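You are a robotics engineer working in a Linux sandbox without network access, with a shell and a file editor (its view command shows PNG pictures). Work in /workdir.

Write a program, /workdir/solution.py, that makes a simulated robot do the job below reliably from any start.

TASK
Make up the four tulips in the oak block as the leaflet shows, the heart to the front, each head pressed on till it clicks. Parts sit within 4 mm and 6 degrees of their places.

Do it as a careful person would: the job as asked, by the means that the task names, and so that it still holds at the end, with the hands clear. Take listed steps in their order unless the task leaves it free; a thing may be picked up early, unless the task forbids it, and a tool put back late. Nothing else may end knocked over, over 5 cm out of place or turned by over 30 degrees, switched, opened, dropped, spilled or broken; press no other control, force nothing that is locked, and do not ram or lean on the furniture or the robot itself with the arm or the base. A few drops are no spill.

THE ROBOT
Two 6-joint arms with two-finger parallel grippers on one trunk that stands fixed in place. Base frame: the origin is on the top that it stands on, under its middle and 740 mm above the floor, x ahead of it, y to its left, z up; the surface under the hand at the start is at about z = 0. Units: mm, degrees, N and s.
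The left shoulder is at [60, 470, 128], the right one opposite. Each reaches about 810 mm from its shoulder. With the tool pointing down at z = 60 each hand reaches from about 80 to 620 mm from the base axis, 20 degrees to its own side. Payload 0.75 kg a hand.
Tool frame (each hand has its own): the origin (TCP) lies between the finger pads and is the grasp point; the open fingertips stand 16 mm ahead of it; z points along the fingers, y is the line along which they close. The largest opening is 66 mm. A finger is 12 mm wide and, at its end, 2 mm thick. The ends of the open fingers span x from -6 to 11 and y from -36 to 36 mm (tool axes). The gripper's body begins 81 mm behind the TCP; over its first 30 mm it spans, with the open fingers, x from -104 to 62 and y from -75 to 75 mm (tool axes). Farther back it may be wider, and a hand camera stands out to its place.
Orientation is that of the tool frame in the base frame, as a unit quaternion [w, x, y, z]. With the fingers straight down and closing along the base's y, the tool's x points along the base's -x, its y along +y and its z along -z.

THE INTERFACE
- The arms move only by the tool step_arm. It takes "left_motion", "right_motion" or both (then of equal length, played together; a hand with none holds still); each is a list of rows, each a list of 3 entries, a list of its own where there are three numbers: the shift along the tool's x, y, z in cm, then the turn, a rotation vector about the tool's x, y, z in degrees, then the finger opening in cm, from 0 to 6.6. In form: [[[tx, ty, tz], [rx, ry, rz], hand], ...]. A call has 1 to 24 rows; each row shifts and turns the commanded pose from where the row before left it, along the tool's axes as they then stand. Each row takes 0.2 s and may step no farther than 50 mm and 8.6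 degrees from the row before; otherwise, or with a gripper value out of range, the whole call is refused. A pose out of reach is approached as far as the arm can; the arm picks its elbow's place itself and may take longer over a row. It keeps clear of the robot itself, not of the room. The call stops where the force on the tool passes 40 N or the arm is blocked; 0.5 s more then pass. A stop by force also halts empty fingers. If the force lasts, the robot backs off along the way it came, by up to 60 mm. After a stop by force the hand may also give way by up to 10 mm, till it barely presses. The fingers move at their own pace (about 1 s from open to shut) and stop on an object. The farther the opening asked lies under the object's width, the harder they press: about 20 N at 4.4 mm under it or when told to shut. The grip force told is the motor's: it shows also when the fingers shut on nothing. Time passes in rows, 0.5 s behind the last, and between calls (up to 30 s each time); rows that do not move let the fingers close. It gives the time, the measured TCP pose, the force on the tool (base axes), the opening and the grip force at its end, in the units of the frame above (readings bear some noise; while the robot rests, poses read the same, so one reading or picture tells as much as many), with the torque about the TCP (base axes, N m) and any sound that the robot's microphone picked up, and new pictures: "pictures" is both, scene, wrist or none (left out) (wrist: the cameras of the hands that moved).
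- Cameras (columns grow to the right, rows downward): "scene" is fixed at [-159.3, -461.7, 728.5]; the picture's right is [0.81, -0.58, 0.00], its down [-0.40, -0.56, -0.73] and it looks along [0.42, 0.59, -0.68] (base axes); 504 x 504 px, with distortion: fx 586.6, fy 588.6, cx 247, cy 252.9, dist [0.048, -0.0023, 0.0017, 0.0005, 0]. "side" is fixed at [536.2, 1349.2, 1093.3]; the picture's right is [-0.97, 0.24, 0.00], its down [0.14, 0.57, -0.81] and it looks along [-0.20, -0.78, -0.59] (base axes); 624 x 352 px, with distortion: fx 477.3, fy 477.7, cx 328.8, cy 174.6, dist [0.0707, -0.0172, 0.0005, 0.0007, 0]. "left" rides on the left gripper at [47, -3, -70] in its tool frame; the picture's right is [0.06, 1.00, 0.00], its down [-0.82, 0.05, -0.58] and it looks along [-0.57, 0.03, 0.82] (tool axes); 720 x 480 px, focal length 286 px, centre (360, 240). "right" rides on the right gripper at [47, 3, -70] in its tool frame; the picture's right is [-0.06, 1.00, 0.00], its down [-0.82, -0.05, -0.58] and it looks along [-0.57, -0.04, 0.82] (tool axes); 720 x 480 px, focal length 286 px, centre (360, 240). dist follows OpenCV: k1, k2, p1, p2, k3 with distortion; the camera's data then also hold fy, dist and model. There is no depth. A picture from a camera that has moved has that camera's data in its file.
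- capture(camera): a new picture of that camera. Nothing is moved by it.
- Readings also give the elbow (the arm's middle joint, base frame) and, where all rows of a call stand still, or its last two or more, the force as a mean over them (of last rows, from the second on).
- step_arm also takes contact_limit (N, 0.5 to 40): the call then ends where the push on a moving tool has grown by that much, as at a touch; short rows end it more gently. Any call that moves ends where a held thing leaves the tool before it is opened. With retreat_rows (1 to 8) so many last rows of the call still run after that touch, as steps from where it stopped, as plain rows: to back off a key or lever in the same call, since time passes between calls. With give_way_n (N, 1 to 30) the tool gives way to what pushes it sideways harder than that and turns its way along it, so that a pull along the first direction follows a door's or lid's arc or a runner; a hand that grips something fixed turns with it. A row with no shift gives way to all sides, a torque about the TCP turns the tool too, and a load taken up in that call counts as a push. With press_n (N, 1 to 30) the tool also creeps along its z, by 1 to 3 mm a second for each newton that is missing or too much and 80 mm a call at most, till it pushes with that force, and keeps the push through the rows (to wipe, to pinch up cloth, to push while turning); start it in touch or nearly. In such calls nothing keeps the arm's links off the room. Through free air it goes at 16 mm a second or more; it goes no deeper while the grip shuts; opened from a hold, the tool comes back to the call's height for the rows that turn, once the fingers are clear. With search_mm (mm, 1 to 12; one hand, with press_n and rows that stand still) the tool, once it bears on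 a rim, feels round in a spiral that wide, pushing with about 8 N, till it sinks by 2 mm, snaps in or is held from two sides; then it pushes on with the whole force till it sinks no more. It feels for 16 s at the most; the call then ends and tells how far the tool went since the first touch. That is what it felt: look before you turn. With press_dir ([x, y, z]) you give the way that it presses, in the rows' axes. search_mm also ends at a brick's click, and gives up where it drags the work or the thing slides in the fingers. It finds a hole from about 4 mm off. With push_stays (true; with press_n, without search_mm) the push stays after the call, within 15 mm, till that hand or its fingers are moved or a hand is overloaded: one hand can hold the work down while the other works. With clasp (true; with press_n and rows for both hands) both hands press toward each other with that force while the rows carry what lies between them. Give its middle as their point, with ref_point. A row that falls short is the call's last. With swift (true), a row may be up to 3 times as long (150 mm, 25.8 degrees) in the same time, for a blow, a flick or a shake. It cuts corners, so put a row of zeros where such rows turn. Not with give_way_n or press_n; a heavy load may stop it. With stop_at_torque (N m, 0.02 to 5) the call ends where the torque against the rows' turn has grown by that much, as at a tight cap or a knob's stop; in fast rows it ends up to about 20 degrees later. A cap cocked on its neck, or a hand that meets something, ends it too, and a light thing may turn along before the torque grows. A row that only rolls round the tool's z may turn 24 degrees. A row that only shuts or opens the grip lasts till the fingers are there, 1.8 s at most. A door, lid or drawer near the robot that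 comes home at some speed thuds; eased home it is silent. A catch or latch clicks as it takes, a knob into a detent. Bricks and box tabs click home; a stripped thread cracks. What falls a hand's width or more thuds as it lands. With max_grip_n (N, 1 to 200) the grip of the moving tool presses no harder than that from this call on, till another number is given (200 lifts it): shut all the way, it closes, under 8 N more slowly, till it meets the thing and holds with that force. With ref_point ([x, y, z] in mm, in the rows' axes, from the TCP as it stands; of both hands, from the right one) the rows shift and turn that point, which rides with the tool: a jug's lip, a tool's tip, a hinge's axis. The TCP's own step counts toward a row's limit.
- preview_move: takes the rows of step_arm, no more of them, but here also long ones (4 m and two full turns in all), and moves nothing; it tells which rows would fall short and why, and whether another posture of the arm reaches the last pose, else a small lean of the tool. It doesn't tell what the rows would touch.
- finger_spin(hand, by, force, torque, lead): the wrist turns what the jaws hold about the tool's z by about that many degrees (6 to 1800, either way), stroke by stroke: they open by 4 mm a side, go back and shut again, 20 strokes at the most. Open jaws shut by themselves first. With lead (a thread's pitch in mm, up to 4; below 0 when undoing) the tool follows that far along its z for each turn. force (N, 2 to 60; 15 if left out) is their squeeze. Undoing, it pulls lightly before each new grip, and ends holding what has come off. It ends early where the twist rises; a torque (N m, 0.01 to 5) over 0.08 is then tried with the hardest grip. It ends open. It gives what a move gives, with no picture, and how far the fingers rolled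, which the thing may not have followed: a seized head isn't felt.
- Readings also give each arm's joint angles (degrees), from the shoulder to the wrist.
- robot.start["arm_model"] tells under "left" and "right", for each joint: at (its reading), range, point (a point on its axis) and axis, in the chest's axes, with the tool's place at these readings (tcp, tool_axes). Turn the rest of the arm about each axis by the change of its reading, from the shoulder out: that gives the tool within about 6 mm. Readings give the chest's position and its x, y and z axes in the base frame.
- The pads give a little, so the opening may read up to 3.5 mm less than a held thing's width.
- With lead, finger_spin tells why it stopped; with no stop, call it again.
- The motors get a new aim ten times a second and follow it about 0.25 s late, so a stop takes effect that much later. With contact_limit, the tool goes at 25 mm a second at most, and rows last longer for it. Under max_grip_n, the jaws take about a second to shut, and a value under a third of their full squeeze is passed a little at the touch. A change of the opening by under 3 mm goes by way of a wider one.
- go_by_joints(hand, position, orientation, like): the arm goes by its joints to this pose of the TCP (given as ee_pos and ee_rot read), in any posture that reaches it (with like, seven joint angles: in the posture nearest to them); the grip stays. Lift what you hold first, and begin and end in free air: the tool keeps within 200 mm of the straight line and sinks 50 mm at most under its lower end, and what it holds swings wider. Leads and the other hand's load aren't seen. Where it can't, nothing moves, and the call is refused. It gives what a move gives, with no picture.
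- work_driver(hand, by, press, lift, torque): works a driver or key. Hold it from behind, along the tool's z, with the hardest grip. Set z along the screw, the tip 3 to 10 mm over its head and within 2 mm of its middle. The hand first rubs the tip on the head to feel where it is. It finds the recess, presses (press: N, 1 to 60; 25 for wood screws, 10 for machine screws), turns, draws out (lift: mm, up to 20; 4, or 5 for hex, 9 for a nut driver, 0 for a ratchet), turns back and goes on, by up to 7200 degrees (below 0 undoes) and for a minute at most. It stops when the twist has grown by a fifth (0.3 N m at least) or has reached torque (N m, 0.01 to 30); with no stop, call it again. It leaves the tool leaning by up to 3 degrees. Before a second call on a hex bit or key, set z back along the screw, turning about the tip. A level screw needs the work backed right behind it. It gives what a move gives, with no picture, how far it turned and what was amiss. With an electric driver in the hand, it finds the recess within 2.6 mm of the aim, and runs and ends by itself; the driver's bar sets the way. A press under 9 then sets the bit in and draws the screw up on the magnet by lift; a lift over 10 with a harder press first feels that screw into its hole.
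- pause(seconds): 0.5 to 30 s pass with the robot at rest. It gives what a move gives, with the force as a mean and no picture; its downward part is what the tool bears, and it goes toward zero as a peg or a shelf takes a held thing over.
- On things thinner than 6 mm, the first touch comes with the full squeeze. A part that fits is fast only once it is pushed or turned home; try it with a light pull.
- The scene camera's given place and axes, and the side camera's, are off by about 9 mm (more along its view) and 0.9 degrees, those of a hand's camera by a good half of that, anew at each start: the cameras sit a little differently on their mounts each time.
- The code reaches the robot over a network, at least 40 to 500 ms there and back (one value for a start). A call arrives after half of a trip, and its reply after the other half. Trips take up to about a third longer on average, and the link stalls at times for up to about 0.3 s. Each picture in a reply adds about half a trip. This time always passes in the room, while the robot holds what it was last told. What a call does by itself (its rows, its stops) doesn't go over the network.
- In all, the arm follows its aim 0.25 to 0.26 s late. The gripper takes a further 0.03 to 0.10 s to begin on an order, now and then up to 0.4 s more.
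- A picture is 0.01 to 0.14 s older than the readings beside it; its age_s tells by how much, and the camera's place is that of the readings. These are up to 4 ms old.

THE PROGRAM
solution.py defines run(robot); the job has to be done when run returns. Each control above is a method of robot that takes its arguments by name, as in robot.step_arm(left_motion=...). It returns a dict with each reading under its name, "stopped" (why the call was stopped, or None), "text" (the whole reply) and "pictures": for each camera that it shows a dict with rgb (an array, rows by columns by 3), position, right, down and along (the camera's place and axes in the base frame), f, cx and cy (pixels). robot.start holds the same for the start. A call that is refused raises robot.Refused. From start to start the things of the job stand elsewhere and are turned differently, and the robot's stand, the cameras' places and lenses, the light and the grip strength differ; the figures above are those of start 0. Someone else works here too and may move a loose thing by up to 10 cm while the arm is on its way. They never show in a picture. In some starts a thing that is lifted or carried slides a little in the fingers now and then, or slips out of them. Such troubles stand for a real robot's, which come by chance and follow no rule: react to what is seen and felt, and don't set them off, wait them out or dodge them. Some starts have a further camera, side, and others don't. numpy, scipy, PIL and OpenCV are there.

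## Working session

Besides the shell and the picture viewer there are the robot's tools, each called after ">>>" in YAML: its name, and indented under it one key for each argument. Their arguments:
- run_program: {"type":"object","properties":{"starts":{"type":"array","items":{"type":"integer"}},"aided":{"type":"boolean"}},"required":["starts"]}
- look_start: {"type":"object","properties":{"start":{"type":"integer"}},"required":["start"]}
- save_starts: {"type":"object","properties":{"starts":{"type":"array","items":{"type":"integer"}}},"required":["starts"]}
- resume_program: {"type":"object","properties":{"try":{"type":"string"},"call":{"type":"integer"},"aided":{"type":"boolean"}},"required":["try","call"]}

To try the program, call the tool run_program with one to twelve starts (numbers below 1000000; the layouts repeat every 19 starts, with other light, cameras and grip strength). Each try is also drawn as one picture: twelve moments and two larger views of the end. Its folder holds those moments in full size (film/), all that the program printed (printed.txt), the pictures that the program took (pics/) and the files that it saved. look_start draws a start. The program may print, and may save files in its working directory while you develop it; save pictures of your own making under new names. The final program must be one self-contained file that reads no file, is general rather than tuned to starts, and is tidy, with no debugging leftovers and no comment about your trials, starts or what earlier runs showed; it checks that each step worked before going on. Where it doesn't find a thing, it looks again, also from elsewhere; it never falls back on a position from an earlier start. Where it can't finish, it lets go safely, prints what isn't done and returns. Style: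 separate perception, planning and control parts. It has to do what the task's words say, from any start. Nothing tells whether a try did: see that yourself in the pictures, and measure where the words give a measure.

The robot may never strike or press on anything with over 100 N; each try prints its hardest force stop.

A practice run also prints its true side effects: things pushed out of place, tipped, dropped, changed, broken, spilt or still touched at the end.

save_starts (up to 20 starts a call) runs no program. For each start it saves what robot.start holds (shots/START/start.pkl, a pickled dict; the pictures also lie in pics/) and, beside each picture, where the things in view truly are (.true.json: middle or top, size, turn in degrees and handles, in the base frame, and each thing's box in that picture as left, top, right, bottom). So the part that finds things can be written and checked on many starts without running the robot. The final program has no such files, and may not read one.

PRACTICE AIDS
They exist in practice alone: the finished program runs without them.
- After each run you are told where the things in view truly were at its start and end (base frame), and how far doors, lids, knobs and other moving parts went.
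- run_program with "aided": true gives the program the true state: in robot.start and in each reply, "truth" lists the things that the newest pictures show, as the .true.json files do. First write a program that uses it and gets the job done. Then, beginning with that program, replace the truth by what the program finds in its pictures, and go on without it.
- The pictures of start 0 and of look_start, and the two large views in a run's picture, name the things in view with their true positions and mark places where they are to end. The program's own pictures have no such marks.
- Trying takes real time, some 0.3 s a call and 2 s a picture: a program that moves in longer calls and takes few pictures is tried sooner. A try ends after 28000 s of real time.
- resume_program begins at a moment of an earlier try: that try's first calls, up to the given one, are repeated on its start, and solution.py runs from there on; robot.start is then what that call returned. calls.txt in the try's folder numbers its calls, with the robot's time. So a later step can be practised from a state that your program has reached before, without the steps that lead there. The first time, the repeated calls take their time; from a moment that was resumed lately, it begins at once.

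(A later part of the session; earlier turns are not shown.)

```bash
cd /workdir && sed -n 320,613p w/s2_parts.py
```

```text
        if length(run[-1] - run[0]) > 35:
            direction = np.linalg.svd(run - run.mean(0), full_matrices=False)[2][0]
            yield run.mean(0) + np.outer((run[[0, -1]] - run.mean(0)) @ direction, direction)


def lift_line(silhouettes, view, ends):
    """A frame in the middle of the line in space that fits all pictures best, with z along it, and its length."""
    heights = np.r_[3.0:51.0:2.0, 52.0:120.0:4.0]
    firsts, lasts = (np.array([view.on_level(pixel, height) for height in heights]) for pixel in ends)
    firsts, lasts = np.repeat(firsts, len(heights), 0), np.tile(lasts, (len(heights), 1))
    # These poses stretch the z axis to reach from one end to the other.
    poses = np.tile(np.eye(4), (len(firsts), 1, 1))
    poses[:, :3, 2], poses[:, :3, 3] = lasts - firsts, firsts
    rarity = np.minimum(np.abs(lasts - firsts)[:, 2] / 40, 0.35) + 0.1 * ~np.isin(firsts[:, 2].round(), (3, REST_STEMS))
    best = (silhouettes.costs(poses, balls(np.linspace(0.05 * Z, 0.95 * Z, 14), STEM_RADIUS)) + rarity).argmin()
    return frame(turn_onto(Z, lasts[best] - firsts[best]), (firsts[best] + lasts[best]) / 2), length(lasts[best] - firsts[best])


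def find_stems(views, stems):
    """The fits of those of these stems that lie in the pictures."""
    found, silhouettes = {}, Silhouettes(views)
    for view, distances in zip(views, silhouettes.maps):
        for ends in green_lines(view, distances):
            line, size = lift_line(silhouettes, view, ends)
            if not 60 < size < 260 or any(length(place(inverse(fit.pose) @ line, np.outer((-25, 25), Z))[:, :2]).max() < 5 for fit in found.values()):
                continue
            back = frame(origin=-Z * 0.4 * size)
            guess, _ = silhouettes.improve(line @ back, Stem(0.8 * size).probes, [0.7, 0.7, 0.01, 0.7, 0.7, 0.01], line)
            line = fit_sides(views, guess, 0.0, 0.8 * size, [0.3, 0.3, 0.01, 0.4, 0.4, 0.01], (4, 2)).pose @ inverse(back)
            traces = [trace for trace in (trace_stem(other, line) for other in views) if trace]
            if not traces:
                continue
            first, last, (white_first, white_last) = (np.median(some, 0) for some in zip(*traces))
            stem = min(stems, key=lambda stem: abs(stem.shoulder - (last - first)))
            if abs(stem.shoulder - (last - first)) < 8 and abs(white_first - white_last) > 12:
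                pose = line @ frame(turn(X * (0 if white_last > white_first else 180)), Z * (first + last) / 2)
                fit = fit_part(views, stem, pose @ frame(origin=-Z * stem.shoulder / 2), [0.1, 0.1, 0.01, 0.3, 0.3, 2], (3, 2))
                if fit.support > (found[stem].support if stem in found else 0.4) and seen_twice(fit):
                    found[stem] = fit
    return found


def on_the_table(stem, pose):
    """Sets a stem that was seen about level with the table down on it."""
    ends = place(pose, [Z * 0.0, Z * stem.shoulder])
    if ends[:, 2].max() > STEM_RADIUS + 4.0:
        return pose
    return frame(turn_onto(pose[:3, 2], pose[:3, 2] * (1, 1, 0)) @ pose[:3, :3], (*ends[0, :2], STEM_RADIUS))


def rim_contrast(views, images, corners, poses, band):
    """For a polygon at each of these poses, how much higher the images are just inside its rim than outside."""
    points, directions = rim_of(corners, 28.0)
    inward = np.cross(unit(np.cross(corners[1] - corners[0], corners[2] - corners[1])), directions)
    inner, outer = (np.einsum("nij,kj->nki", poses[:, :3, :3], points + inward * side) + poses[:, None, :3, 3]
                    for side in (band, -band))
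    total, count = 0.0, 1.0
    for view, image in zip(views, images):
        image = np.where(view.open, image, np.nan)
        contrast = view.pick(image, view.project(inner)) - view.pick(image, view.project(outer))
        total, count = total + np.clip(np.nan_to_num(contrast), -1, 1), count + np.isfinite(contrast)
    return (total / count).mean(1)


def find_leaflet(views):
    """The pose of the leaflet's foot, or None."""
    sheet = rectangle(LEAFLET_HEIGHT / 2, LEAFLET_HALF) + X * LEAFLET_HEIGHT / 2
    sheet = place(frame(turn(Y * (LEAFLET_LEAN - 90.0))), sheet)
    images = [paleness(view.colour) for view in views]
    guess, spans = flat_frame(490, 80, 0), (12.0, 100.0, 220.0)
    for band in (12.0, 5.0, 2.0):
        steps = np.array([band / 4.5, band, band])
        grid = box_corners(*(np.arange(-span, span + 0.1, step) for span, step in zip(spans, steps)))
        poses = guess @ screws(np.pad(grid, ((0, 0), (2, 1))))
        scores = rim_contrast(views, images, sheet, poses, band)
        guess, spans = poses[scores.argmax()], steps * 1.6
    return guess if scores.max() > 0.04 else None


def find_board(views, feet):
    """The peg board's pose, from the feet of parts of which some stand on its pegs; or None."""
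    poses, matches = [], []
    for (a, b), (c, d) in itertools.product(itertools.combinations(feet, 2), itertools.permutations(PEGS, 2)):
        yaw = wrap(bearing(b - a) - bearing(d - c))
        if abs(length((b - a)[:2]) - length(d - c)) < 4 and abs(yaw) <= 90:
            pose = flat_frame(0, 0, yaw)
            pose[:3, 3] = (a + b) / 2 - place(pose, (c + d) / 2)
            pose[2, 3] = np.clip(np.median(feet[:, 2]) - BOARD_TOP, -3, 3)
            gaps = length((place(pose, PEGS)[:, None] - feet)[..., :2]).min(0)
            poses.append(pose)
            matches.append(np.clip(1.0 - gaps / 8.0, 0, 1).sum())
    if not poses:
        return None
    images = [3.0 * np.log(view.colour[..., 0] + 20.0) for view in views]
    scores = rim_contrast(views, images, rectangle(*BOARD_HALF, BOARD_TOP), np.array(poses), 5.0)
    return poses[(scores + 0.15 * np.array(matches)).argmax()]


# =============================================================================================
# Perception: a part in the hand, and the place that it is to go on
# =============================================================================================

def triangulate(views, pixels):
    """The point that the pictures show at these pixels. Their cameras are then made to agree on it."""
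    across = [np.eye(3) - np.outer(ray, ray) for ray in (view.rays(pixel) for view, pixel in zip(views, pixels))]
    point = np.linalg.solve(sum(across), sum(some @ view.eye for some, view in zip(across, views)))
    point = point - across[0] @ (point - views[0].eye)
    for view, pixel in zip(views[1:], pixels[1:]):
        view.align(point, pixel)
    return point


def hole_pixel(view, guess):
    """The middle of the hole that shows near a point of the block's top, or None."""
    steps = np.arange(-16.0, 16.1, 0.2)
    pixels = view.project(guess + box_corners(steps, steps, [0.0]).reshape(len(steps), len(steps), 3))
    colours = view.sample(view.colour, pixels)
    hidden = cv2.dilate((is_green(colours) | ~view.pick(view.open, pixels)).astype(np.uint8), np.ones((7, 7), np.uint8)) > 0
    wood = cv2.medianBlur(colours.astype(np.uint8), 81)
    shades = np.log((colours + 15.0) / (wood + 15.0)) * ~hidden[..., None]
    dark = np.clip(-shades[..., :2].mean(-1), 0, 0.4)
    spots = (cv2.GaussianBlur(dark, (0, 0), 11) - cv2.GaussianBlur(dark, (0, 0), 32))[22:-22, 22:-22]
    if spots.max() < 0.025:
        return None
    # Light may fall on the hole's wall, so its extent is that of all that differs from the wood.
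    offsets = np.dstack(np.indices(dark.shape)) - 22 - np.unravel_index(spots.argmax(), spots.shape)
    differs = np.where(hidden, 0.4, np.clip(np.abs(shades).max(-1) / spots.max() * 1.2, 0, 1)).astype(np.float32)
    disc = np.clip(4.6 - length(np.dstack(np.meshgrid(steps, steps))), 0, 0.6).astype(np.float32)
    scores = cv2.filter2D(differs, -1, disc) * (length(offsets) < 13)
    pixel = pixels.reshape(-1, 2)[scores.argmax()]
    return pixel if view.shows(view.on_level(pixel, guess[2]) + lathe((0, 3.0))).all() else None


def holes_agree(views, holes):
    """Whether most of these holes that lie in the pictures are seen at their places."""
    sights = [(view, hole, hole_pixel(view, hole)) for view in views for hole in holes if view.shows(hole + lathe((0, 8.0))).all()]
    gaps = [99.0 if pixel is None else length(view.on_level(pixel, hole[2]) - hole) for view, hole, pixel in sights]
    note("holes", np.array(gaps))
    return 2 * sum(gap < 5.5 for gap in gaps) > len(gaps) - (not gaps)


def find_hole(views, guess):
    """A frame at the mouth of a hole, with z up; None unless all pictures show it."""
    pixels = [hole_pixel(view, guess[:3, 3]) for view in views]
    if any(pixel is None for pixel in pixels):
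        return None
    return frame(origin=triangulate(views, pixels))


def green_end(view, pose, reach):
    """How far beyond this frame's origin a stem ends that comes along its z; None if that isn't seen."""
    stations = np.arange(-reach - 4.0, reach + 4.0, 0.1)
    points = place(pose, stations[:, None] * Z)
    sideways = unit(np.cross(pose[:3, 2], pose[:3, 3] - view.eye))
    colours = sum(view.sample(view.colour, view.project(points + sideways * k)) for k in (-0.8, 0.0, 0.8)) / 3
    green = np.clip(greenness(colours) / 0.06, 0, 1)
    sums = np.cumsum(green - 0.5)
    best = np.argmax((sums - np.minimum.accumulate(sums))[40:-25]) + 40
    if green[best - 40:best].mean() < 0.7 or green[best:best + 25].mean() > 0.4 or not view.shows(points[best - 20:best + 20]).all():
        return None
    # Seen aslant, the green ends at a rim and not in the middle.
    elevation = math.radians(90.0 - angle_between(pose[:3, 2], view.eye - points[best]))
    return stations[best] + PIN_RADIUS * math.tan(elevation)


def find_shoulder(views, stem):
    """A frame on the line of a standing stem's upper part, about where its pin begins; or None."""
    piece = Stem(50.0)
    pose = stem.pose @ frame(origin=Z * (stem.size - piece.size))
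    pivot = pose @ frame(origin=Z * (piece.shoulder - 12.0))
    pose, _ = Silhouettes(views).improve(pose, piece.probes[:-1], [0.7, 0.7, 0.01, 3.5, 3.5, 0.01], pivot)
    fit = fit_sides(views, pose, 5.0, piece.shoulder - 4.0, [1, 1, 0.01, 2, 2, 0.01])
    return fit.pose @ frame(origin=Z * piece.shoulder) if fit.support > 0.35 else None


def find_stem_top(views, stem):
    """A frame at the tip of a standing stem's pin, with z along the stem; or None."""
    shoulder = find_shoulder(views, stem)
    ends = [None if shoulder is None else green_end(view, shoulder, 6.0) for view in views]
    if None in ends:
        return None
    pixels = [view.project(place(shoulder, Z * end)) for view, end in zip(views, ends)]
    return frame(shoulder[:3, :3], triangulate(views, pixels)) @ frame(origin=Z * PIN_LENGTH)


def stem_excess(view, stem):
    """How much higher a stem stands in its hole than it should; None if its end isn't seen."""
    shoulder = find_shoulder([view], stem)
    return None if shoulder is None else green_end(view, shoulder, 34.0)


def fit_sides(views, pose, low, high, spread, reaches=(6, 3, 2)):
    """Fits the two sides of a stem between two heights."""

    def observe(pose, reach):
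        marks, sought = [], 0
        for view in views:
            sideways = unit(np.cross(Z, place(inverse(pose), view.eye)))
            spine = along(Z * low, Z * high, 1.5)
            points = np.vstack([spine + sideways * STEM_RADIUS, spine - sideways * STEM_RADIUS])
            outward = unit(view.project(place(pose, points)) - view.project(place(pose, points * Z)))
            normals = line_normals(view, pose, points, Z)
            normals *= np.sign((normals * outward).sum(1))[:, None]
            seen = view.shows(place(pose, points))
            sought += seen.sum()
            if seen.any():
                marks.append(find_edges(view, pose, points[seen], normals[seen], reach, green_edge))
        return marks, sought

    return fit_pose(pose, observe, spread, reaches, pose @ frame(origin=Z * (low + high) / 2))


def slipped(pose, pads, turns, slides):
    """The poses that a part may have after it has turned and slid between the pads."""
    return pads @ screws(np.insert(box_corners(turns, slides, slides), [0, 1, 2], 0.0, axis=1)) @ inverse(pads) @ pose


def find_held(views, part, guess, pads, play):
    """Fits a part that sits between the pads, which are at the origin of that frame (tool axes).

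    play tells how far it is likely to be from the guess: 1 after a grasp, less where it was seen a moment ago.
    """
    if isinstance(part, Head):
        fits = (fit_part(views, part, pose, np.array([0.7, 1.5, 0.7, 2.5, 1.0, 2.5]) * play, (12, 6, 3, 2), pads)
                for pose in [guess, *slipped(guess, pads, [0], range(-12, 13, 4))])
        near = next(fits)
        far = near if near.support > 0.58 else max(fits, key=lambda fit: fit.support)
        return far if far.support > near.support + 0.1 else near
    silhouettes, probes = Silhouettes(views), part.probes
    spread, spins = np.array([1.5, 6.0, 8.0 if isinstance(part, Leaf) else 1.5, 3.0, 1.0, 3.0]), (-12, 0, 12)
    poses = np.vstack([slipped(guess @ flat_frame(0, 0, spin), pads, range(-180, 180, 4), range(-12, 13, 3)) for spin in spins])
    near, cost = silhouettes.improve(guess, probes, spread * play, pads)
    far, far_cost = min((silhouettes.improve(poses[k], probes, spread, pads)
                         for k in spread_out(poses[:, :3, 2], silhouettes.costs(poses, probes), 0.3, 3, 9.0)), key=lambda pair: pair[1])
    pose, spread = far if far_cost < cost - 0.15 else near, np.maximum(spread * play, 1.0)
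    if isinstance(part, Leaf):
        return fit_part(views, part, pose, spread, (12, 6, 3, 2), pads)
    return fit_foot(views, pose @ frame(origin=Z * (place(inverse(pose), pads[:3, 3])[2] - place(inverse(guess), pads[:3, 3])[2])))


def fit_foot(views, pose):
    """Fits the lower part of a stem: first its sides, then its foot."""
    piece = Stem(80.0)
    pose = fit_sides(views, pose, 2.0, piece.shoulder, [2, 2, 0.01, 2, 2, 0.01], (10, 5, 3)).pose
    ends = [end for view in views if (end := green_end(view, pose @ frame(turn(X * 180)), 16.0)) is not None]
    if not ends:
        return Fit(pose, [], 0.0)
    return fit_part(views, piece, pose @ frame(origin=-Z * min(ends, key=abs)), [1, 1, 0.01, 1, 1, 1], (4, 2))


def find_again(view, part):
    """Fits a part to one close picture, which tells little about how far off it is."""
    middle = place(part.pose, part.probes[0, :3])
    pivot = frame(turn_onto(Z, middle - view.eye), middle)
    guess = part.pose
    if part.colour == "green":
        guess, _ = Silhouettes([view]).improve(guess, part.probes, [0.3, 0.3, 1, 3, 3, 0.01], pivot)
    return fit_part([view], part, guess, [0.2, 0.2, 1, 3, 3, 0.05], (8, 4, 2), pivot)


def fit_closely(views, part, pose, spread):
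    """Fits a part to close pictures, whose cameras are then made to agree on its place."""
    fit = fit_part(views, part, pose, spread, (8, 5))
    for _ in range(2):
        middle = fit.pose @ frame(origin=part.probes[:, :3].mean(0))
        for view in views:
            alone = fit_part([view], part, fit.pose, [0.01, 0.01, 0.01, 1, 1, 1], (4, 2), middle).pose
            view.align(middle[:3, 3], view.project(place(alone, part.probes[:, :3].mean(0))))
        fit = fit_part(views, part, fit.pose, spread, (4, 2, 2), middle)
    return fit


def find_lean(views, stem):
    """The pose of a stem that stands in its hole, from its sides over the leaf's collar; or None."""
    above = stem.probes[stem.probes[:, 2] > HOLE_DEPTH + COLLAR_HEIGHT + 5]
    guess, _ = Silhouettes(views).improve(stem.pose, above, [1.2, 1.2, 0.01, 1, 1, 0.01], stem.pose @ frame(origin=Z * HOLE_DEPTH / 2))
    fit = fit_sides(views, guess, HOLE_DEPTH + COLLAR_HEIGHT + 2, stem.shoulder - 3, [1, 1, 0.01, 2, 2, 0.01])
    axis = fit.pose[:3, 2] + unit(place(fit.pose, Z * stem.shoulder) - stem.pose[:3, 3])
    return frame(turn_onto(Z, axis), stem.pose[:3, 3]) if fit.support > 0.3 and seen_twice(fit) else None


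def find_threaded_leaf(views, hole, highest):
    """Fits the leaf that is on the stem in this hole, at whatever height and heading; or None."""
    leaf, silhouettes = Leaf(0), Silhouettes(views)
    grid = box_corners(np.arange(0.0, highest, 4.0), range(0, 360, 8), [0.0])
    guesses = np.array([hole @ flat_frame(0, 0, yaw, height) @ frame(turn(Y * 3)) for height, yaw, _ in grid])
    costs = silhouettes.costs(guesses, leaf.probes[6:]) + 0.3 * (grid[:, 0] > 0)
    tips = guesses[:, :3, 3] + 30 * guesses[:, :3, 0]
    fits = []
    for guess in guesses[spread_out(tips, costs, 16.0, 3, 4.0)]:
        guess, _ = silhouettes.improve(guess, leaf.probes, [1.5, 1.5, 6, 1.5, 1.5, 1])
        fits.append(fit_part(views, leaf, guess, [2, 2, 8, 2, 2, 1.5], (8, 5, 3)))
    fit = fits and fit_closely(views, leaf, max(fits, key=lambda fit: fit.support).pose, [2, 2, 8, 2, 2, 1.5])
    return fit if fit and fit.support > 0.4 else None
```

```bash
cd /workdir && cat w/s1_camera.py; cat tmp/lib.py tmp/a5.py tmp/h2.py
```

```text
# =============================================================================================
# Perception: pictures, outlines and calibration
# =============================================================================================

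# Points of a thing, the pixels where they were seen, and the direction in which each is telling.
Marks = namedtuple("Marks", "view points pixels normals")
Fit = namedtuple("Fit", "pose marks support")


class View:
    """One picture of a hand's camera, with the joint angles that it was taken at."""

    def __init__(self, model, reply, others=()):
        picture = reply["pictures"][model.side]
        self.model = model
        self.joints = model.joints_in(reply)
        self.opening = reply[model.side + "_gripper_width"]
        self.focal = picture["f"]
        self.centre = np.array([picture["cx"], picture["cy"]]) - 0.5
        self.rgb = np.asarray(picture["rgb"])
        self.others = others
        self.update()

    def update(self):
        """Takes the camera's pose from the arm's present calibration."""
        self.tool = self.model.tool(self.model.true_joints(self.joints))
        self.camera = self.tool @ self.model.mount
        self._open = None

    def align(self, point, pixel):
        """Turns the camera's pose so that the point shows at this pixel."""
        self.camera = frame(turn_onto(self.rays(pixel), point - self.eye) @ self.camera[:3, :3], self.eye)

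    @property
    def eye(self):
        return self.camera[:3, 3]

    @property
    @functools.lru_cache(8)
    def colour(self):
        return cv2.GaussianBlur(self.rgb.astype(np.float32), (0, 0), 0.7)

    def project(self, points):
        local = (np.asarray(points, float) - self.eye) @ self.camera[:3, :3]
        return local[..., :2] / np.maximum(local[..., 2:], 1.0) * self.focal + self.centre

    def rays(self, pixels):
        flat = (np.asarray(pixels, float) - self.centre) / self.focal
        return unit(np.concatenate([flat, np.ones_like(flat[..., :1])], -1)) @ self.camera[:3, :3].T

    def on_level(self, pixels, height):
        rays = self.rays(pixels)
        return self.eye + rays * (height - self.eye[2]) / np.minimum(rays[..., 2:], -1e-3)

    def scale(self, point):
        """Pixels to the millimetre at a point."""
        return self.focal / max((point - self.eye) @ self.camera[:3, 2], 1.0)

    def sample(self, image, pixels):
        """The image's values at the pixels, interpolated."""
        where = [pixels[..., 1], pixels[..., 0]]
        if image.ndim == 2:
            return map_coordinates(image, where, order=1, mode="nearest")
        return np.stack([map_coordinates(image[..., k], where, order=1, mode="nearest") for k in range(3)], -1)

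    def cover(self, solids):
        """The mask of the pixels that these convex solids hide."""
        mask = np.zeros(self.rgb.shape[:2], np.uint8)
        for solid in solids:
            if ((solid - self.eye) @ self.camera[:3, 2]).max() > 5.0:
                pixels = np.clip(self.project(solid), -5000, 5000).astype(np.int32)
                cv2.fillConvexPoly(mask, cv2.convexHull(pixels), 1)
        return mask

    @property
    def open(self):
        """The mask of the pixels that no finger hides."""
        if self._open is None:
            fingers = [place(self.tool, solid) for solid in hand_solids(self.opening)[:4]]
            hidden = cv2.dilate(self.cover(fingers + list(self.others)), np.ones((5, 5), np.uint8))
            self._open = np.pad(hidden[3:-3, 3:-3] == 0, 3)
        return self._open

    def pick(self, image, pixels):
        """The image's values at the nearest pixels; the rim's values stand for what lies beyond."""
        columns = np.clip(np.rint(pixels[..., 0]), 0, image.shape[1] - 1).astype(int)
        rows = np.clip(np.rint(pixels[..., 1]), 0, image.shape[0] - 1).astype(int)
        return image[rows, columns]

    def shows(self, points):
        return self.pick(self.open, self.project(points))


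def greenness(colour):
    """About 0.1 to 0.5 on the green parts, and below zero on wood, petals and paper."""
    red, green, blue = np.moveaxis(colour, -1, 0)
    return (green - np.maximum(0.9 * red, 1.15 * blue)) / (green + 20.0) - np.clip((red - 170.0) / 600.0, 0, 1)


def find_edges(view, pose, points, outward, reach, gate=None):
    """Looks for the outline near points of a thing, along the given directions in the picture.

    gate(inside, outside) weighs a step by the colours on its two sides.
    """
    pixels = view.project(place(pose, points))
    offsets = np.arange(-reach - 2.5, reach + 2.6, 0.5)
    line = pixels[:, None] + offsets[None, :, None] * outward[:, None]
    across = (outward[:, ::-1] * (1, -1))[:, None]
    colours = sum(view.sample(view.colour, line + across * k) for k in (-1, 0, 1)) / 3
    steps = length(colours[:, 5:-3] - colours[:, 3:-5])
    scores = steps / (colours[:, 4:-4].mean(-1) + 40.0)
    if gate is not None:
        scores = scores * gate(colours[:, :-8], colours[:, 8:])
    peaks = (steps[:, 1:-1] >= steps[:, :-2]) & (steps[:, 1:-1] >= steps[:, 2:])
    scores = scores[:, 1:-1] * peaks
    best = (scores / (1.0 + (offsets[5:-5] / (reach + 1.0)) ** 2)).argmax(1)
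    rows = np.arange(len(points))
    before, top, after = (steps[rows, best + k] for k in range(3))
    found = offsets[best + 5] + 0.25 * np.clip((before - after) / (before - 2 * top + after - 1e-6), -2, 2)
    good = scores[rows, best] > 0.025
    return Marks(view, points[good], (pixels + found[:, None] * outward)[good], outward[good])


def line_normals(view, pose, points, directions):
    """Unit normals, in the picture, of lines through points of a thing."""
    tangents = unit(view.project(place(pose, points + directions)) - view.project(place(pose, points)))
    return tangents[:, ::-1] * (1, -1)


def point_marks(view, points, pixels):
    count = len(points)
    return Marks(view, np.repeat(points, 2, 0), np.repeat(pixels, 2, 0), np.tile(np.eye(2), (count, 1)))


def mark_errors(marks, pose):
    return ((marks.view.project(place(pose, marks.points)) - marks.pixels) * marks.normals).sum(1)


def fit_pose(pose, observe, spread, reaches, pivot=None):
    """Moves a thing's pose until its outline lies on the edges in the pictures.

    observe(pose, reach) returns the marks and how many were looked for. spread tells how far the
    pose may be off, as turns and shifts in the axes of the pivot.
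    """
    pivot = pose if pivot is None else pivot
    rest, change = inverse(pivot) @ pose, np.zeros(6)
    for reach in reaches:
        marks, sought = observe(pivot @ screw(change) @ rest, reach)
        if not sum(len(m.points) for m in marks):
            return Fit(pose, [], 0.0)

        def misfit(values):
            moved = pivot @ screw(values) @ rest
            return np.concatenate([mark_errors(m, moved) for m in marks]) / max(0.5, reach / 5)

        change, _ = solve(misfit, change, spread, rounds=2)
    pose = pivot @ screw(change) @ rest
    kept = [(m, np.abs(mark_errors(m, pose)) < 1.2) for m in marks]
    marks = [Marks(m.view, m.points[k], m.pixels[k], m.normals[k]) for m, k in kept]
    return Fit(pose, marks, sum(len(m.points) for m in marks) / max(sought, 1))


def finger_marks(opening):
    """Points on the fingers' outline, and its direction at each, in the tool frame."""
    points, directions = [], []
    for (a, b), count in zip(FINGER_EDGES, (12, 4, 16)):
        for side in (1, -1):
            points.append((np.linspace(a, b, count) + Y * opening / 2) * (1, side, 1))
            directions.append(np.tile(unit(b - a) * (1, side, 1), (count, 1)))
    return np.vstack(points), np.vstack(directions)


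def find_fingers(views):
    """Fits the fingers' outline in the pictures of one camera; that ties it to its own hand."""
    shifts = box_corners(np.arange(-12, 12.1, 0.8), np.arange(-12, 12.1, 0.8), np.arange(-18, 18.1, 1.5))
    scores = np.zeros(len(shifts))
    for view in views:
        points, directions = (part[::3] for part in finger_marks(view.opening))
        normals = line_normals(view, view.tool, points, directions)
        grey = np.log(cv2.GaussianBlur(view.colour.mean(-1), (0, 0), 1.3) + 20.0)
        slopes = np.dstack([cv2.Sobel(grey, cv2.CV_32F, 1, 0), cv2.Sobel(grey, cv2.CV_32F, 0, 1)])
        pixels = view.project(place(view.tool, points) + (shifts @ view.camera[:3, :3].T)[:, None])
        scores += np.sqrt(np.abs((view.pick(slopes, pixels) * normals).sum(-1))).sum(1)

    def refine(view):
        points, directions = finger_marks(view.opening)

        def observe(pose, reach):
            return [find_edges(view, pose, points, line_normals(view, pose, points, directions), reach)], len(points)

        guess = shifted(view.tool, view.camera[:3, :3] @ shifts[scores.argmax()])
        return fit_pose(guess, observe, [0.4] * 3 + [1.5] * 3, (4, 2), view.camera)

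    return sorted(map(refine, views), key=lambda fit: -fit.support)[:(len(views) + 1) // 2]


def blobs(mask, least):
    """The middles and the OpenCV statistics of a mask's blobs."""
    _, _, stats, middles = cv2.connectedComponentsWithStats(mask.astype(np.uint8))
    keep = np.flatnonzero(stats[1:, cv2.CC_STAT_AREA] >= least) + 1
    return middles[keep], stats[keep]


def hole_pixels(view):
    """Small dark spots on wood."""
    red = view.colour[..., 0]
    around = cv2.morphologyEx(view.colour, cv2.MORPH_CLOSE, np.ones((25, 25), np.uint8))
    wood = (around[..., 0] > around[..., 2] * 1.08) & (around[..., 0] >= around[..., 1] - 3)
    middles, stats = blobs((red < around[..., 0] * 0.7) & wood & view.open, 3)
    return middles[stats[:, 2:4].max(1) < 28]


def heart_pixels(view):
    red, green, blue = np.moveaxis(view.colour + 8.0, -1, 0)
    return blobs(((red - green - 1.5 * (green - blue)) / red > 0.22) & view.open, 12)[0]


def block_spots(view):
    """Finds the heart and three or four holes; returns the block's rough pose and these marks."""
    holes, best = hole_pixels(view), None
    on_top = view.on_level(holes, BLOCK_TOP)[:, :2]
    for heart in heart_pixels(view):
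        middle = view.on_level(heart, BLOCK_TOP)[:2]
        near = np.flatnonzero(length(on_top - middle) < 115)
        for (a, b), first in itertools.product(itertools.permutations(near, 2), range(3)):
            if abs(length(on_top[a] - on_top[b]) - 54) > 16:
                continue
            model = np.c_[np.array([HEART, HOLES[first], HOLES[first + 1]])[:, :2], np.ones(3)]
            mapping = np.linalg.solve(model, [middle, on_top[a], on_top[b]])
            stretch = np.abs(np.log(np.linalg.svd(mapping[:2], compute_uv=False) + 1e-9)).max()
            if stretch > 0.33 or np.linalg.det(mapping[:2]) < 0:
                continue
            gaps = length((np.c_[HOLES[:, :2], np.ones(4)] @ mapping)[:, None] - on_top[near])
            matched = gaps.min(1) < 7
            score = matched.sum() - stretch - gaps.min(1)[matched].sum() / 15
            if matched.sum() >= 3 and (best is None or score > best[0]):
                marks = point_marks(view, np.vstack([HEART, HOLES[matched]]),
                                    np.vstack([heart, holes[near[gaps.argmin(1)[matched]]]]))
                best = score, flat_frame(*mapping[2], bearing(mapping[0])), marks
    return best and best[1:]


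def block_edges(view, pose, reach):
    """Marks on the rim of the block's top."""
    points, directions = rim_of(rectangle(*BLOCK_HALF, BLOCK_TOP), 5.0)
    seen = view.shows(place(pose, points))
    points, directions = points[seen], directions[seen]
    return find_edges(view, pose, points, line_normals(view, pose, points, directions), reach), len(points)


def find_block(view):
    """The block's pose as this one picture has it, found without a guess; None if it isn't seen."""
    found = block_spots(view)
    if found is None:
        return None
    pose, spots = found
    spread = [4.0] * 3 + [12.0] * 3
    pose = fit_pose(pose, lambda _, reach: ([spots], 1), spread, (20, 5), view.camera).pose

    def observe(pose, reach):
        edges, sought = block_edges(view, pose, reach)
        return [spots, edges], sought + len(spots.points)

    fit = fit_pose(pose, observe, spread, (9, 5, 2), view.camera)
    upright = angle_between(fit.pose[:3, 2], Z) < 12 and abs(fit.pose[2, 3]) < 45
    return fit if upright and fit.support > 0.65 and len(fit.marks[0].points) >= 6 else None


def refit_block(views, guess):
    """Fits the rim of a block that stands on the table near this pose."""

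    def observe(pose, reach):
        found = [block_edges(view, pose, reach) for view in views]
        return [marks for marks, _ in found], sum(count for _, count in found)

    return fit_pose(levelled(guess), observe, [0.01, 0.01, 2.0, 4.0, 4.0, 0.5], (14, 7, 4))


def levelled(pose):
    return flat_frame(pose[0, 3], pose[1, 3], bearing(pose[:3, 0]))


def calibrate(models, finger_fits, block_fits, block):
    """Fits the arms' errors and the block's pose to all marks; returns that pose and the misfits."""
    sights = []
    for fit, on_block in [(fit, False) for fit in finger_fits] + [(fit, True) for fit in block_fits]:
        marks = Marks(fit.marks[0].view, *(np.concatenate(part) for part in list(zip(*fit.marks))[1:]))
        # Play in the joints moves the whole picture a little; that shared part weighs less.
        play = np.diag([0.1] * 3 + [0.5] * 3) * (1.0 if on_block else 0.4)
        camera, errors = marks.view.camera, mark_errors(marks, fit.pose)
        shared = np.array([mark_errors(marks, camera @ screw(step) @ inverse(camera) @ fit.pose) - errors
                           for step in play]).T
        directions, sizes, _ = np.linalg.svd(shared, full_matrices=False)
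        noise = 0.08 * math.sqrt(len(errors))
        sights.append((marks, on_block, (directions / np.hypot(sizes, noise)).T))
    size = len(ArmModel.ERROR_SPREAD)

    def block_at(values):
        return block @ flat_frame(*values[-3:])

    def misfit(values):
        for k, model in enumerate(models):
            model.errors = values[k * size:(k + 1) * size].copy()
        errors = []
        for marks, on_block, weights in sights:
            marks.view.update()
            errors.append(weights @ mark_errors(marks, block_at(values) if on_block else marks.view.tool))
        return np.concatenate(errors)

    spread = np.r_[np.tile(ArmModel.ERROR_SPREAD, len(models)), 100.0, 100.0, 30.0]
    values = np.r_[np.concatenate([model.errors for model in models]), 0.0, 0.0, 0.0]
    values, _ = solve(misfit, values, spread, robust=False, rounds=2)
    values, errors = solve(misfit, values, spread, rounds=1)
    return block_at(values), length(errors.reshape(-1, 6))
import sys,glob,pickle,json,time,os
sys.path.insert(0,'/workdir')
from tools_m import montage
for _f in sorted(glob.glob('/workdir/w/s[0-9]*.py')): exec(compile(open(_f).read(),_f,'exec'))
np.set_printoptions(precision=2, suppress=True, linewidth=170)
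def truth(r,name):
    for t in r.get('truth',[]):
        if t['name']==name: return t
def draw(view,fits=(),pts=(),scale=1,flip=False):
    im=cv2.resize(view.rgb[...,::-1].copy(),None,fx=scale,fy=scale,interpolation=cv2.INTER_CUBIC)
    def dot(p,c,r=1): cv2.circle(im,tuple(np.round(np.clip((p+.5)*scale-.5,-9e3,9e3)).astype(int)),r,c,-1)
    for f in fits:
        if f is None: continue
        for m in f.marks:
            if m.view is view:
                for p in m.pixels: dot(p,(255,0,255))
    for P in pts:
        for p in view.project(np.atleast_2d(P)): dot(p,(255,255,0))
    return im[::-1,::-1].copy() if flip else im
class Run:
    def __init__(s,d):
        s.d=sorted(glob.glob(f'/workdir/runs/{d}*'),key=len)[0] if not d.startswith('/') else d; D=pickle.load(open(s.d+'/log.pkl','rb')); s.log=[dict(pictures={},n=i) for i in range(D['log'][0]['n'])]+D['log']; s.notes=D['notes']
        ms=[n for n in s.notes if n[1]=='models']
        if ms:
            s.models={}
            for d in ms[0][2]: m=ArmModel.__new__(ArmModel); m.__dict__.update(d); s.models[m.side]=m
        else: s.models={k:ArmModel(k,s.log[0]) for k in('left','right')}
        s.files={}
        for k in s.models:
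            fs=sorted(glob.glob(s.d+f'/pics/*_{k}.png'),key=lambda f:int(os.path.basename(f).split('_')[0])); ns=[r['n'] for r in s.log if k in r['pictures']]
            s.files.update({(n,k):f for n,f in zip(ns[::-1],fs[::-1])})
        c=[n for n in s.notes if n[1]=='calibrate']
        if c: s.models['left'].errors,s.models['right'].errors=c[-1][3]; s.ncal=c[-1][0]; s.block=c[-1][4]
    def view(s,n,side=None):
        r=s.log[n]; side=side or [k for k in r['pictures'] if k in s.models][0]
        r=dict(r); r['pictures']={side:dict(r['pictures'][side],rgb=cv2.imread(s.files[n,side])[...,::-1].copy())}
        o=s.models['left' if side=='right' else 'right']; T=o.tool(o.true_joints(o.joints_in(r)))
        v=View(s.models[side],r,[place(T,x) for x in hand_solids(r[o.side+'_gripper_width'])]); v.n=n; v.truth=r.get('truth'); return v
    def shots(s,a=1,b=10**9): return [(r['n'],k) for r in s.log if a<=r['n']<=b for k in r['pictures'] if k in s.models]
    def true(s,name,n=None):
        for r in s.log[:None if n is None else n+1][::-1]:
            t=truth(r,name)
            if t: return t
def note(*a): pass
def zoom(v,c,mm,pts=(),marks=(),size=400):
    q=v.project(c); k=size/2/(mm*v.scale(c)); h=size/2
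    im=cv2.warpAffine(v.rgb[...,::-1].copy(),np.array([[-k,0,h+q[0]*k],[0,-k,h+q[1]*k]]),(size,size),flags=cv2.INTER_CUBIC)
    for P in pts:
        for u in v.project(np.atleast_2d(P)): cv2.circle(im,tuple(np.round(np.clip(h-(u-q)*k,-9e3,9e3)).astype(int)),1,(255,0,255),-1)
    for m in marks:
        if m.view is v:
            for u in m.pixels: cv2.circle(im,tuple(np.round(h-(u-q)*k).astype(int)),1,(255,255,0),-1)
    return im
def outl(v,T,solids): return place(T,outline(v,T,solids)[0])
def plot(series,title='',size=(260,215)):
    W,H=size; im=np.full((H,W,3),255,np.uint8); xs=np.concatenate([s[0] for s in series]); ys=np.concatenate([s[1] for s in series])
    x0,x1,y0,y1=xs.min(),xs.max()+1e-6,ys.min(),ys.max()+1e-6
    f=lambda x,y:(int(8+(x-x0)/(x1-x0)*(W-16)),int(H-18-(y-y0)/(y1-y0)*(H-42)))
    cv2.line(im,f(0,y0),f(0,y1),(200,200,200)); cv2.line(im,f(x0,0),f(x1,0),(200,200,200))
    for (x,y),c in zip(series,((200,0,0),(0,0,220),(0,150,0))):
        P=[f(a,b) for a,b in zip(x,y)]
        for a,b in zip(P,P[1:]): cv2.line(im,a,b,c)
        for a in P: cv2.circle(im,a,2,c,-1)
    cv2.putText(im,title,(4,13),0,.42,(0,0,0)); cv2.putText(im,'x %.2f..%.2f y %.2f..%.2f'%(x0,x1,y0,y1),(4,H-4),0,.42,(0,0,0)); cv2.rectangle(im,(0,0),(W-1,H-1),(0,0,0))
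    return im
def load_job(run,n):
    class U(pickle.Unpickler):
        def persistent_load(s,k): return None if k=='@robot' else globals()[k]
    return U(open('/workdir/runs/%s/ck_%d.pkl'%(run,n),'rb')).load()
from lib import *
R=Run('021_start8')
for n in range(120,158):
    r=R.log[n]; t=truth(r,'stem rest'); b=truth(r,'oak block')
    print(n,r['call'],r['left_ee_pos'],r['left_force'],r['right_force'],t and (t['centre'],t['yaw']),b and (b['centre'],b['yaw']), list(r['pictures'])) if n>134 else 0
sh=R.shots(220,263); print(sh)
stems=[Stem(s) for s in STEM_LENGTHS]
for i in range(0,len(sh)):
    V=[R.view(*s) for s in sh[i:i+3]]
    if len({s[1] for s in sh[i:i+3]})>1 or len(V)<3: continue
    f=find_stems(V,stems); print(sh[i],[(s.size,x.pose[:3,3].round(0),x.pose[:3,2].round(1),round(x.support,2)) for s,x in f.items()])
from lib import *
# replay of in-hand stem fits against the true foot height
import sys
E=[]
for d in sys.argv[1:]:
    R=Run(d); held=None
    for i,n in enumerate(R.notes):
        if n[1]=='grasp':
            g=n[2][0]; side,name,gr=g[1],g[2],Grasp(*g[3]); held=inverse(hand_on(gr)); play=1.0
        if n[1]=='watch': play=1.0
        if n[1]=='off' and 'stem' in name and (n[0],side) in R.files:
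            part=Stem(float(name[:3])); V=[R.view(n[0],side),R.view(n[0],'left' if side=='right' else 'right')]
            hole=find_hole(V,frame(origin=(*n[4][:2,3],44)))
            if hole is None: continue
            tool=V[0].tool; pads=tool@frame(origin=(PAD_MIDDLE,0,7)); f=find_held(V,part,tool@held,pads,play); play=0.4
            if f.support>0.35: held=inverse(tool)@f.pose
            t=R.true(['short stem','longest stem','long stem','shortest stem'][STEM_LENGTHS.index(part.size) if isinstance(STEM_LENGTHS,(list,tuple)) else list(STEM_LENGTHS).index(part.size)],n[0])
            off=f.pose[:3,3]-hole[:3,3]; tz=t['centre'][2]-part.size/2-44
            fz=[m for m in f.marks]; nf=[int((m.points[:,2]<1).sum()) for m in f.marks]
            E.append((off[2]-tz,n[2][2]-tz,f.support,angle_between(f.pose[:3,2],Z)-t['tilt']))
            if abs(off[2]-tz)>1.5 or f.support<0.5: print(d,n[0],off,tz,'old',n[2],round(f.support,2),nf)
E=np.array(E); print(len(E),'new',np.percentile(abs(E[:,0]),[50,90,100]),'old',np.percentile(abs(E[:,1]),[50,90,100]),'support',np.percentile(E[:,2],[0,10,50]),'tilt',np.percentile(abs(E[:,3]),[50,90,100]))
```

```bash
cd /workdir && grep -h -E "^[0-9]+ t[0-9]+ (lag|squeezed|stroke|block|rehearsal|SETBACK|truth [0-9]+ oak)" runs/021_start8/notes.txt | cut -c1-190 | head -40; echo; grep -h -E "^[0-9]+ t[0-9]+ (stroke|block|rehearsal|SETBACK|CHECK)" runs/021_start10/notes.txt | cut -c1-150 | head -70
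```

```text
127 t438 block T[267.8 -43.6   0. ] z[0. 0. 1.] x[0.98 0.22 0.  ] 102.67
127 t438 truth 127 oak block [273.00, -43.00, 22.00] yaw 13.00 tilt 0 [0.00, 44.00]
127 t438 stroke 0 18 T[375.8   4.4   0. ] z[0. 0. 1.] x[ 0. -1.  0.]
143 t514 squeezed T[ 1.  -0.7  0. ] z[0. 0. 1.] x[-1. -0.  0.] [-14.1  16.2  -0.3] [28.1 22.1 -0.6] [153.29 -72.36  43.42] [384.54 -15.69  39.67]
146 t528 lag [-8.22 -4.11 -3.6 ] T[380.4  -3.5   0. ] z[0. 0. 1.] x[ 0.06 -1.    0.  ] [ 7.9 -4.   2.9] [ -7.8 -31.6   5.6]
147 t529 lag [-5.47 -4.02 -3.14] T[380.1  -0.8   0. ] z[0. 0. 1.] x[ 0.05 -1.    0.  ] [-2.5  6.3  2.2] [  9.5 -17.9   6.7]
148 t531 lag [-3.52 -2.65 -2.05] T[378.5   1.    0. ] z[0. 0. 1.] x[ 0.04 -1.    0.  ] [ 5.  -1.2  6.7] [ 15.2 -13.3   9.3]
149 t532 lag [-1.93 -0.51 -0.59] T[376.3   2.5   0. ] z[0. 0. 1.] x[ 0.01 -1.    0.  ] [-3.4  8.9  2.8] [ 11.6 -15.3   5. ]
157 t555 block T[374.5   1.6   0. ] z[0. 0. 1.] x[ 0.01 -1.    0.  ] 0.85
157 t555 truth 157 oak block [379.00, 2.00, 22.00] yaw -89.00 tilt 0 [0.00, 44.00]
161 t598 SETBACK insert_stem [0] the 161 mm stem is no longer where it was
164 t609 block T[374.3   1.3   0. ] z[0. 0. 1.] x[ 0.01 -1.    0.  ] 0.83
164 t609 truth 164 oak block [379.00, 2.00, 22.00] yaw -89.00 tilt 0 [0.00, 44.00]
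219 t787 SETBACK insert_stem [0] the 161 mm stem is not in its place
221 t793 block T[374.7   1.5   0. ] z[0. 0. 1.] x[ 0.01 -1.    0.  ] 0.82
221 t793 truth 221 oak block [379.00, 2.00, 22.00] yaw -89.00 tilt 0 [0.00, 44.00]
339 t1140 SETBACK insert_stem [1] the 211 mm stem stood too high
358 t1193 SETBACK insert_stem [1] the 211 mm stem stood too high
377 t1244 SETBACK insert_stem [1] the 211 mm stem stood too high
395 t1294 SETBACK insert_stem [1] the 211 mm stem stood too high
414 t1348 SETBACK insert_stem [1] the 211 mm stem stood too high
432 t1400 SETBACK insert_stem [1] the 211 mm stem stood too high
451 t1454 SETBACK insert_stem [1] the 211 mm stem stood too high
471 t1512 SETBACK insert_stem [1] the 211 mm stem stood too high

88 t274 CHECKPOINT looking over the table
90 t281 block T[286.4 114.    0. ] z[0. 0. 1.] x[-0.57 -0.82  0.  ] 34.41
90 t281 rehearsal [310.38  89.96] 7 there is no room to grasp the leaf 4
90 t281 rehearsal [262.38  77.96] 4 there is no room to grasp the leaf 1
90 t281 rehearsal [346.38 113.96] 5 there is no room to grasp the leaf 1
90 t281 rehearsal [382.38 113.96] 5 there is no room to grasp the leaf 1
90 t281 rehearsal [226.38  65.96] 7 there is no room to grasp the leaf 4
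90 t281 rehearsal [286.38 101.96] 7 there is no room to grasp the leaf 4
90 t281 rehearsal [406.38 101.96] 5 there is no room to grasp the leaf 1
90 t281 rehearsal [238.38 101.96] 7 there is no room to grasp the leaf 4
90 t281 stroke 5 6 T[310.4  90.    0. ] z[0. 0. 1.] x[ 0. -1.  0.]
116 t380 block T[309.9  86.3   0. ] z[0. 0. 1.] x[-0.02 -1.    0.  ] 0.99
116 t380 rehearsal [309.93  86.31] 4 there is no room to grasp the leaf 1
116 t380 stroke 5 3 T[285.9  98.3   0. ] z[0. 0. 1.] x[ 0. -1.  0.]
141 t467 block T[290.5 100.5   0. ] z[0. 0. 1.] x[ 0.01 -1.    0.  ] 0.43
141 t467 rehearsal [290.5  100.52] 7 there is no room to grasp the leaf 4
141 t467 CHECKPOINT turning the block
233 t690 SETBACK insert_stem [0] the 161 mm stem would not go on
240 t715 SETBACK insert_stem [0] there is no room to fit the 161 mm stem
243 t725 block T[290.5  99.1   0. ] z[0. 0. 1.] x[ 0. -1.  0.] 0.27
243 t725 rehearsal [206.46  87.1 ] 7 there is no room to grasp the leaf 4
243 t725 rehearsal [314.46 123.1 ] 5 there is no room to grasp the leaf 1
243 t725 rehearsal [266.46 123.1 ] 7 there is no room to grasp the leaf 4
243 t725 rehearsal [218.46 123.1 ] 7 there is no room to grasp the leaf 4
243 t725 rehearsal [362.46  99.1 ] 5 there is no room to grasp the leaf 1
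243 t725 rehearsal [278.46  75.1 ] 7 there is no room to grasp the leaf 4
243 t725 rehearsal [230.46 147.1 ] 7 there is no room to grasp the leaf 4
243 t725 rehearsal [206.46  63.1 ] 7 there is no room to grasp the leaf 4
243 t725 stroke 5 8 T[206.5  87.1   0. ] z[0. 0. 1.] x[ 0. -1.  0.]
270 t827 block T[211.4  88.8   0. ] z[0. 0. 1.] x[-0.01 -1.    0.  ] 0.66
270 t827 rehearsal [211.42  88.77] 7 there is no room to grasp the leaf 4
299 t942 SETBACK insert_stem [0] the fingers missed the 161 mm stem
302 t953 block T[211.3  88.5   0. ] z[0. 0. 1.] x[-0.01 -1.    0.  ] 0.59
302 t953 rehearsal [331.34  88.49] 4 there is no room to grasp the leaf 1
302 t953 rehearsal [403.34 124.49] 5 there is no room to grasp the leaf 1
302 t953 rehearsal [247.34  64.49] 4 there is no room to grasp the leaf 1
302 t953 rehearsal [259.34 100.49] 7 there is no room to grasp the leaf 4
302 t953 rehearsal [211.34 160.49] 5 there is no room to grasp the leaf 1
302 t953 rehearsal [355.34 124.49] 5 there is no room to grasp the leaf 1
302 t953 rehearsal [319.34 112.49] 7 there is no room to grasp the leaf 4
302 t953 rehearsal [247.34 124.49] 7 there is no room to grasp the leaf 4
302 t953 stroke 5 5 T[259.3 100.5   0. ] z[0. 0. 1.] x[ 0. -1.  0.]
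326 t1047 block T[257.8 100.8   0. ] z[0. 0. 1.] x[-0. -1.  0.] 0.11
355 t1134 SETBACK insert_stem [0] the fingers missed the 161 mm stem
358 t1146 block T[258.2 101.    0. ] z[0. 0. 1.] x[-0. -1.  0.] 0.11
358 t1146 rehearsal [294.24 124.98] 7 there is no room to grasp the leaf 4
358 t1146 rehearsal [234.24  88.98] 7 there is no room to grasp the leaf 4
358 t1146 rehearsal [390.24 100.98] 5 there is no room to grasp the leaf 1
358 t1146 rehearsal [210.24 112.98] 7 there is no room to grasp the leaf 4
358 t1146 rehearsal [378.24 124.98] 5 there is no room to grasp the leaf 1
358 t1146 rehearsal [294.24  76.98] 7 there is no room to grasp the leaf 4
358 t1146 rehearsal [234.24 160.98] 5 there is no room to grasp the leaf 1
358 t1146 rehearsal [210.24 136.98] 7 there is no room to grasp the leaf 4
358 t1146 stroke 5 4 T[294.2 125.    0. ] z[0. 0. 1.] x[ 0. -1.  0.]
376 t1222 SETBACK insert_stem [0] stopped in row 9 (right hand): the force on the tool passed its limit at 40 N (the readings are from after the stop)
380 t1235 block T[287.5 125.    0. ] z[0. 0. 1.] x[-0. -1.  0.] 0.18
380 t1235 rehearsal [287.48 125.02] 7 there is no room to grasp the leaf 4
380 t1235 rehearsal [203.48  53.02] 7 there is no room to grasp the leaf 4
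380 t1235 rehearsal [335.48 101.02] 7 there is no room to grasp the leaf 4
380 t1235 stroke 5 8 T[203.5  53.    0. ] z[0. 0. 1.] x[ 0. -1.  0.]
406 t1333 block T[205.7  52.3   0. ] z[0. 0. 1.] x[ 0.01 -1.    0.  ] 0.77
406 t1333 rehearsal [205.67  52.33] 7 there is no room to grasp the leaf 4
432 t1438 SETBACK insert_stem [0] the fingers missed the 161 mm stem
436 t1449 block T[205.7  52.4   0. ] z[0. 0. 1.] x[ 0.01 -1.    0.  ] 0.78
436 t1449 stroke 7 18 T[409.7 124.4   0. ] z[0. 0. 1.] x[ 0. -1.  0.]
459 t1513 SETBACK insert_stem [0] stopped in row 5 (right hand): the force on the tool passed its limit at 40 N (the readings are from after the stop)
466 t1532 block T[406.6 125.7   0. ] z[0. 0. 1.] x[-0.01 -1.    0.  ] 0.62
466 t1532 rehearsal [406.58 125.72] 5 there is no room to grasp the leaf 1
466 t1532 rehearsal [202.58 161.72] 5 there is no room to grasp the leaf 1
466 t1532 stroke 7 18 T[202.6 161.7   0. ] z[0. 0. 1.] x[ 0. -1.  0.]
```

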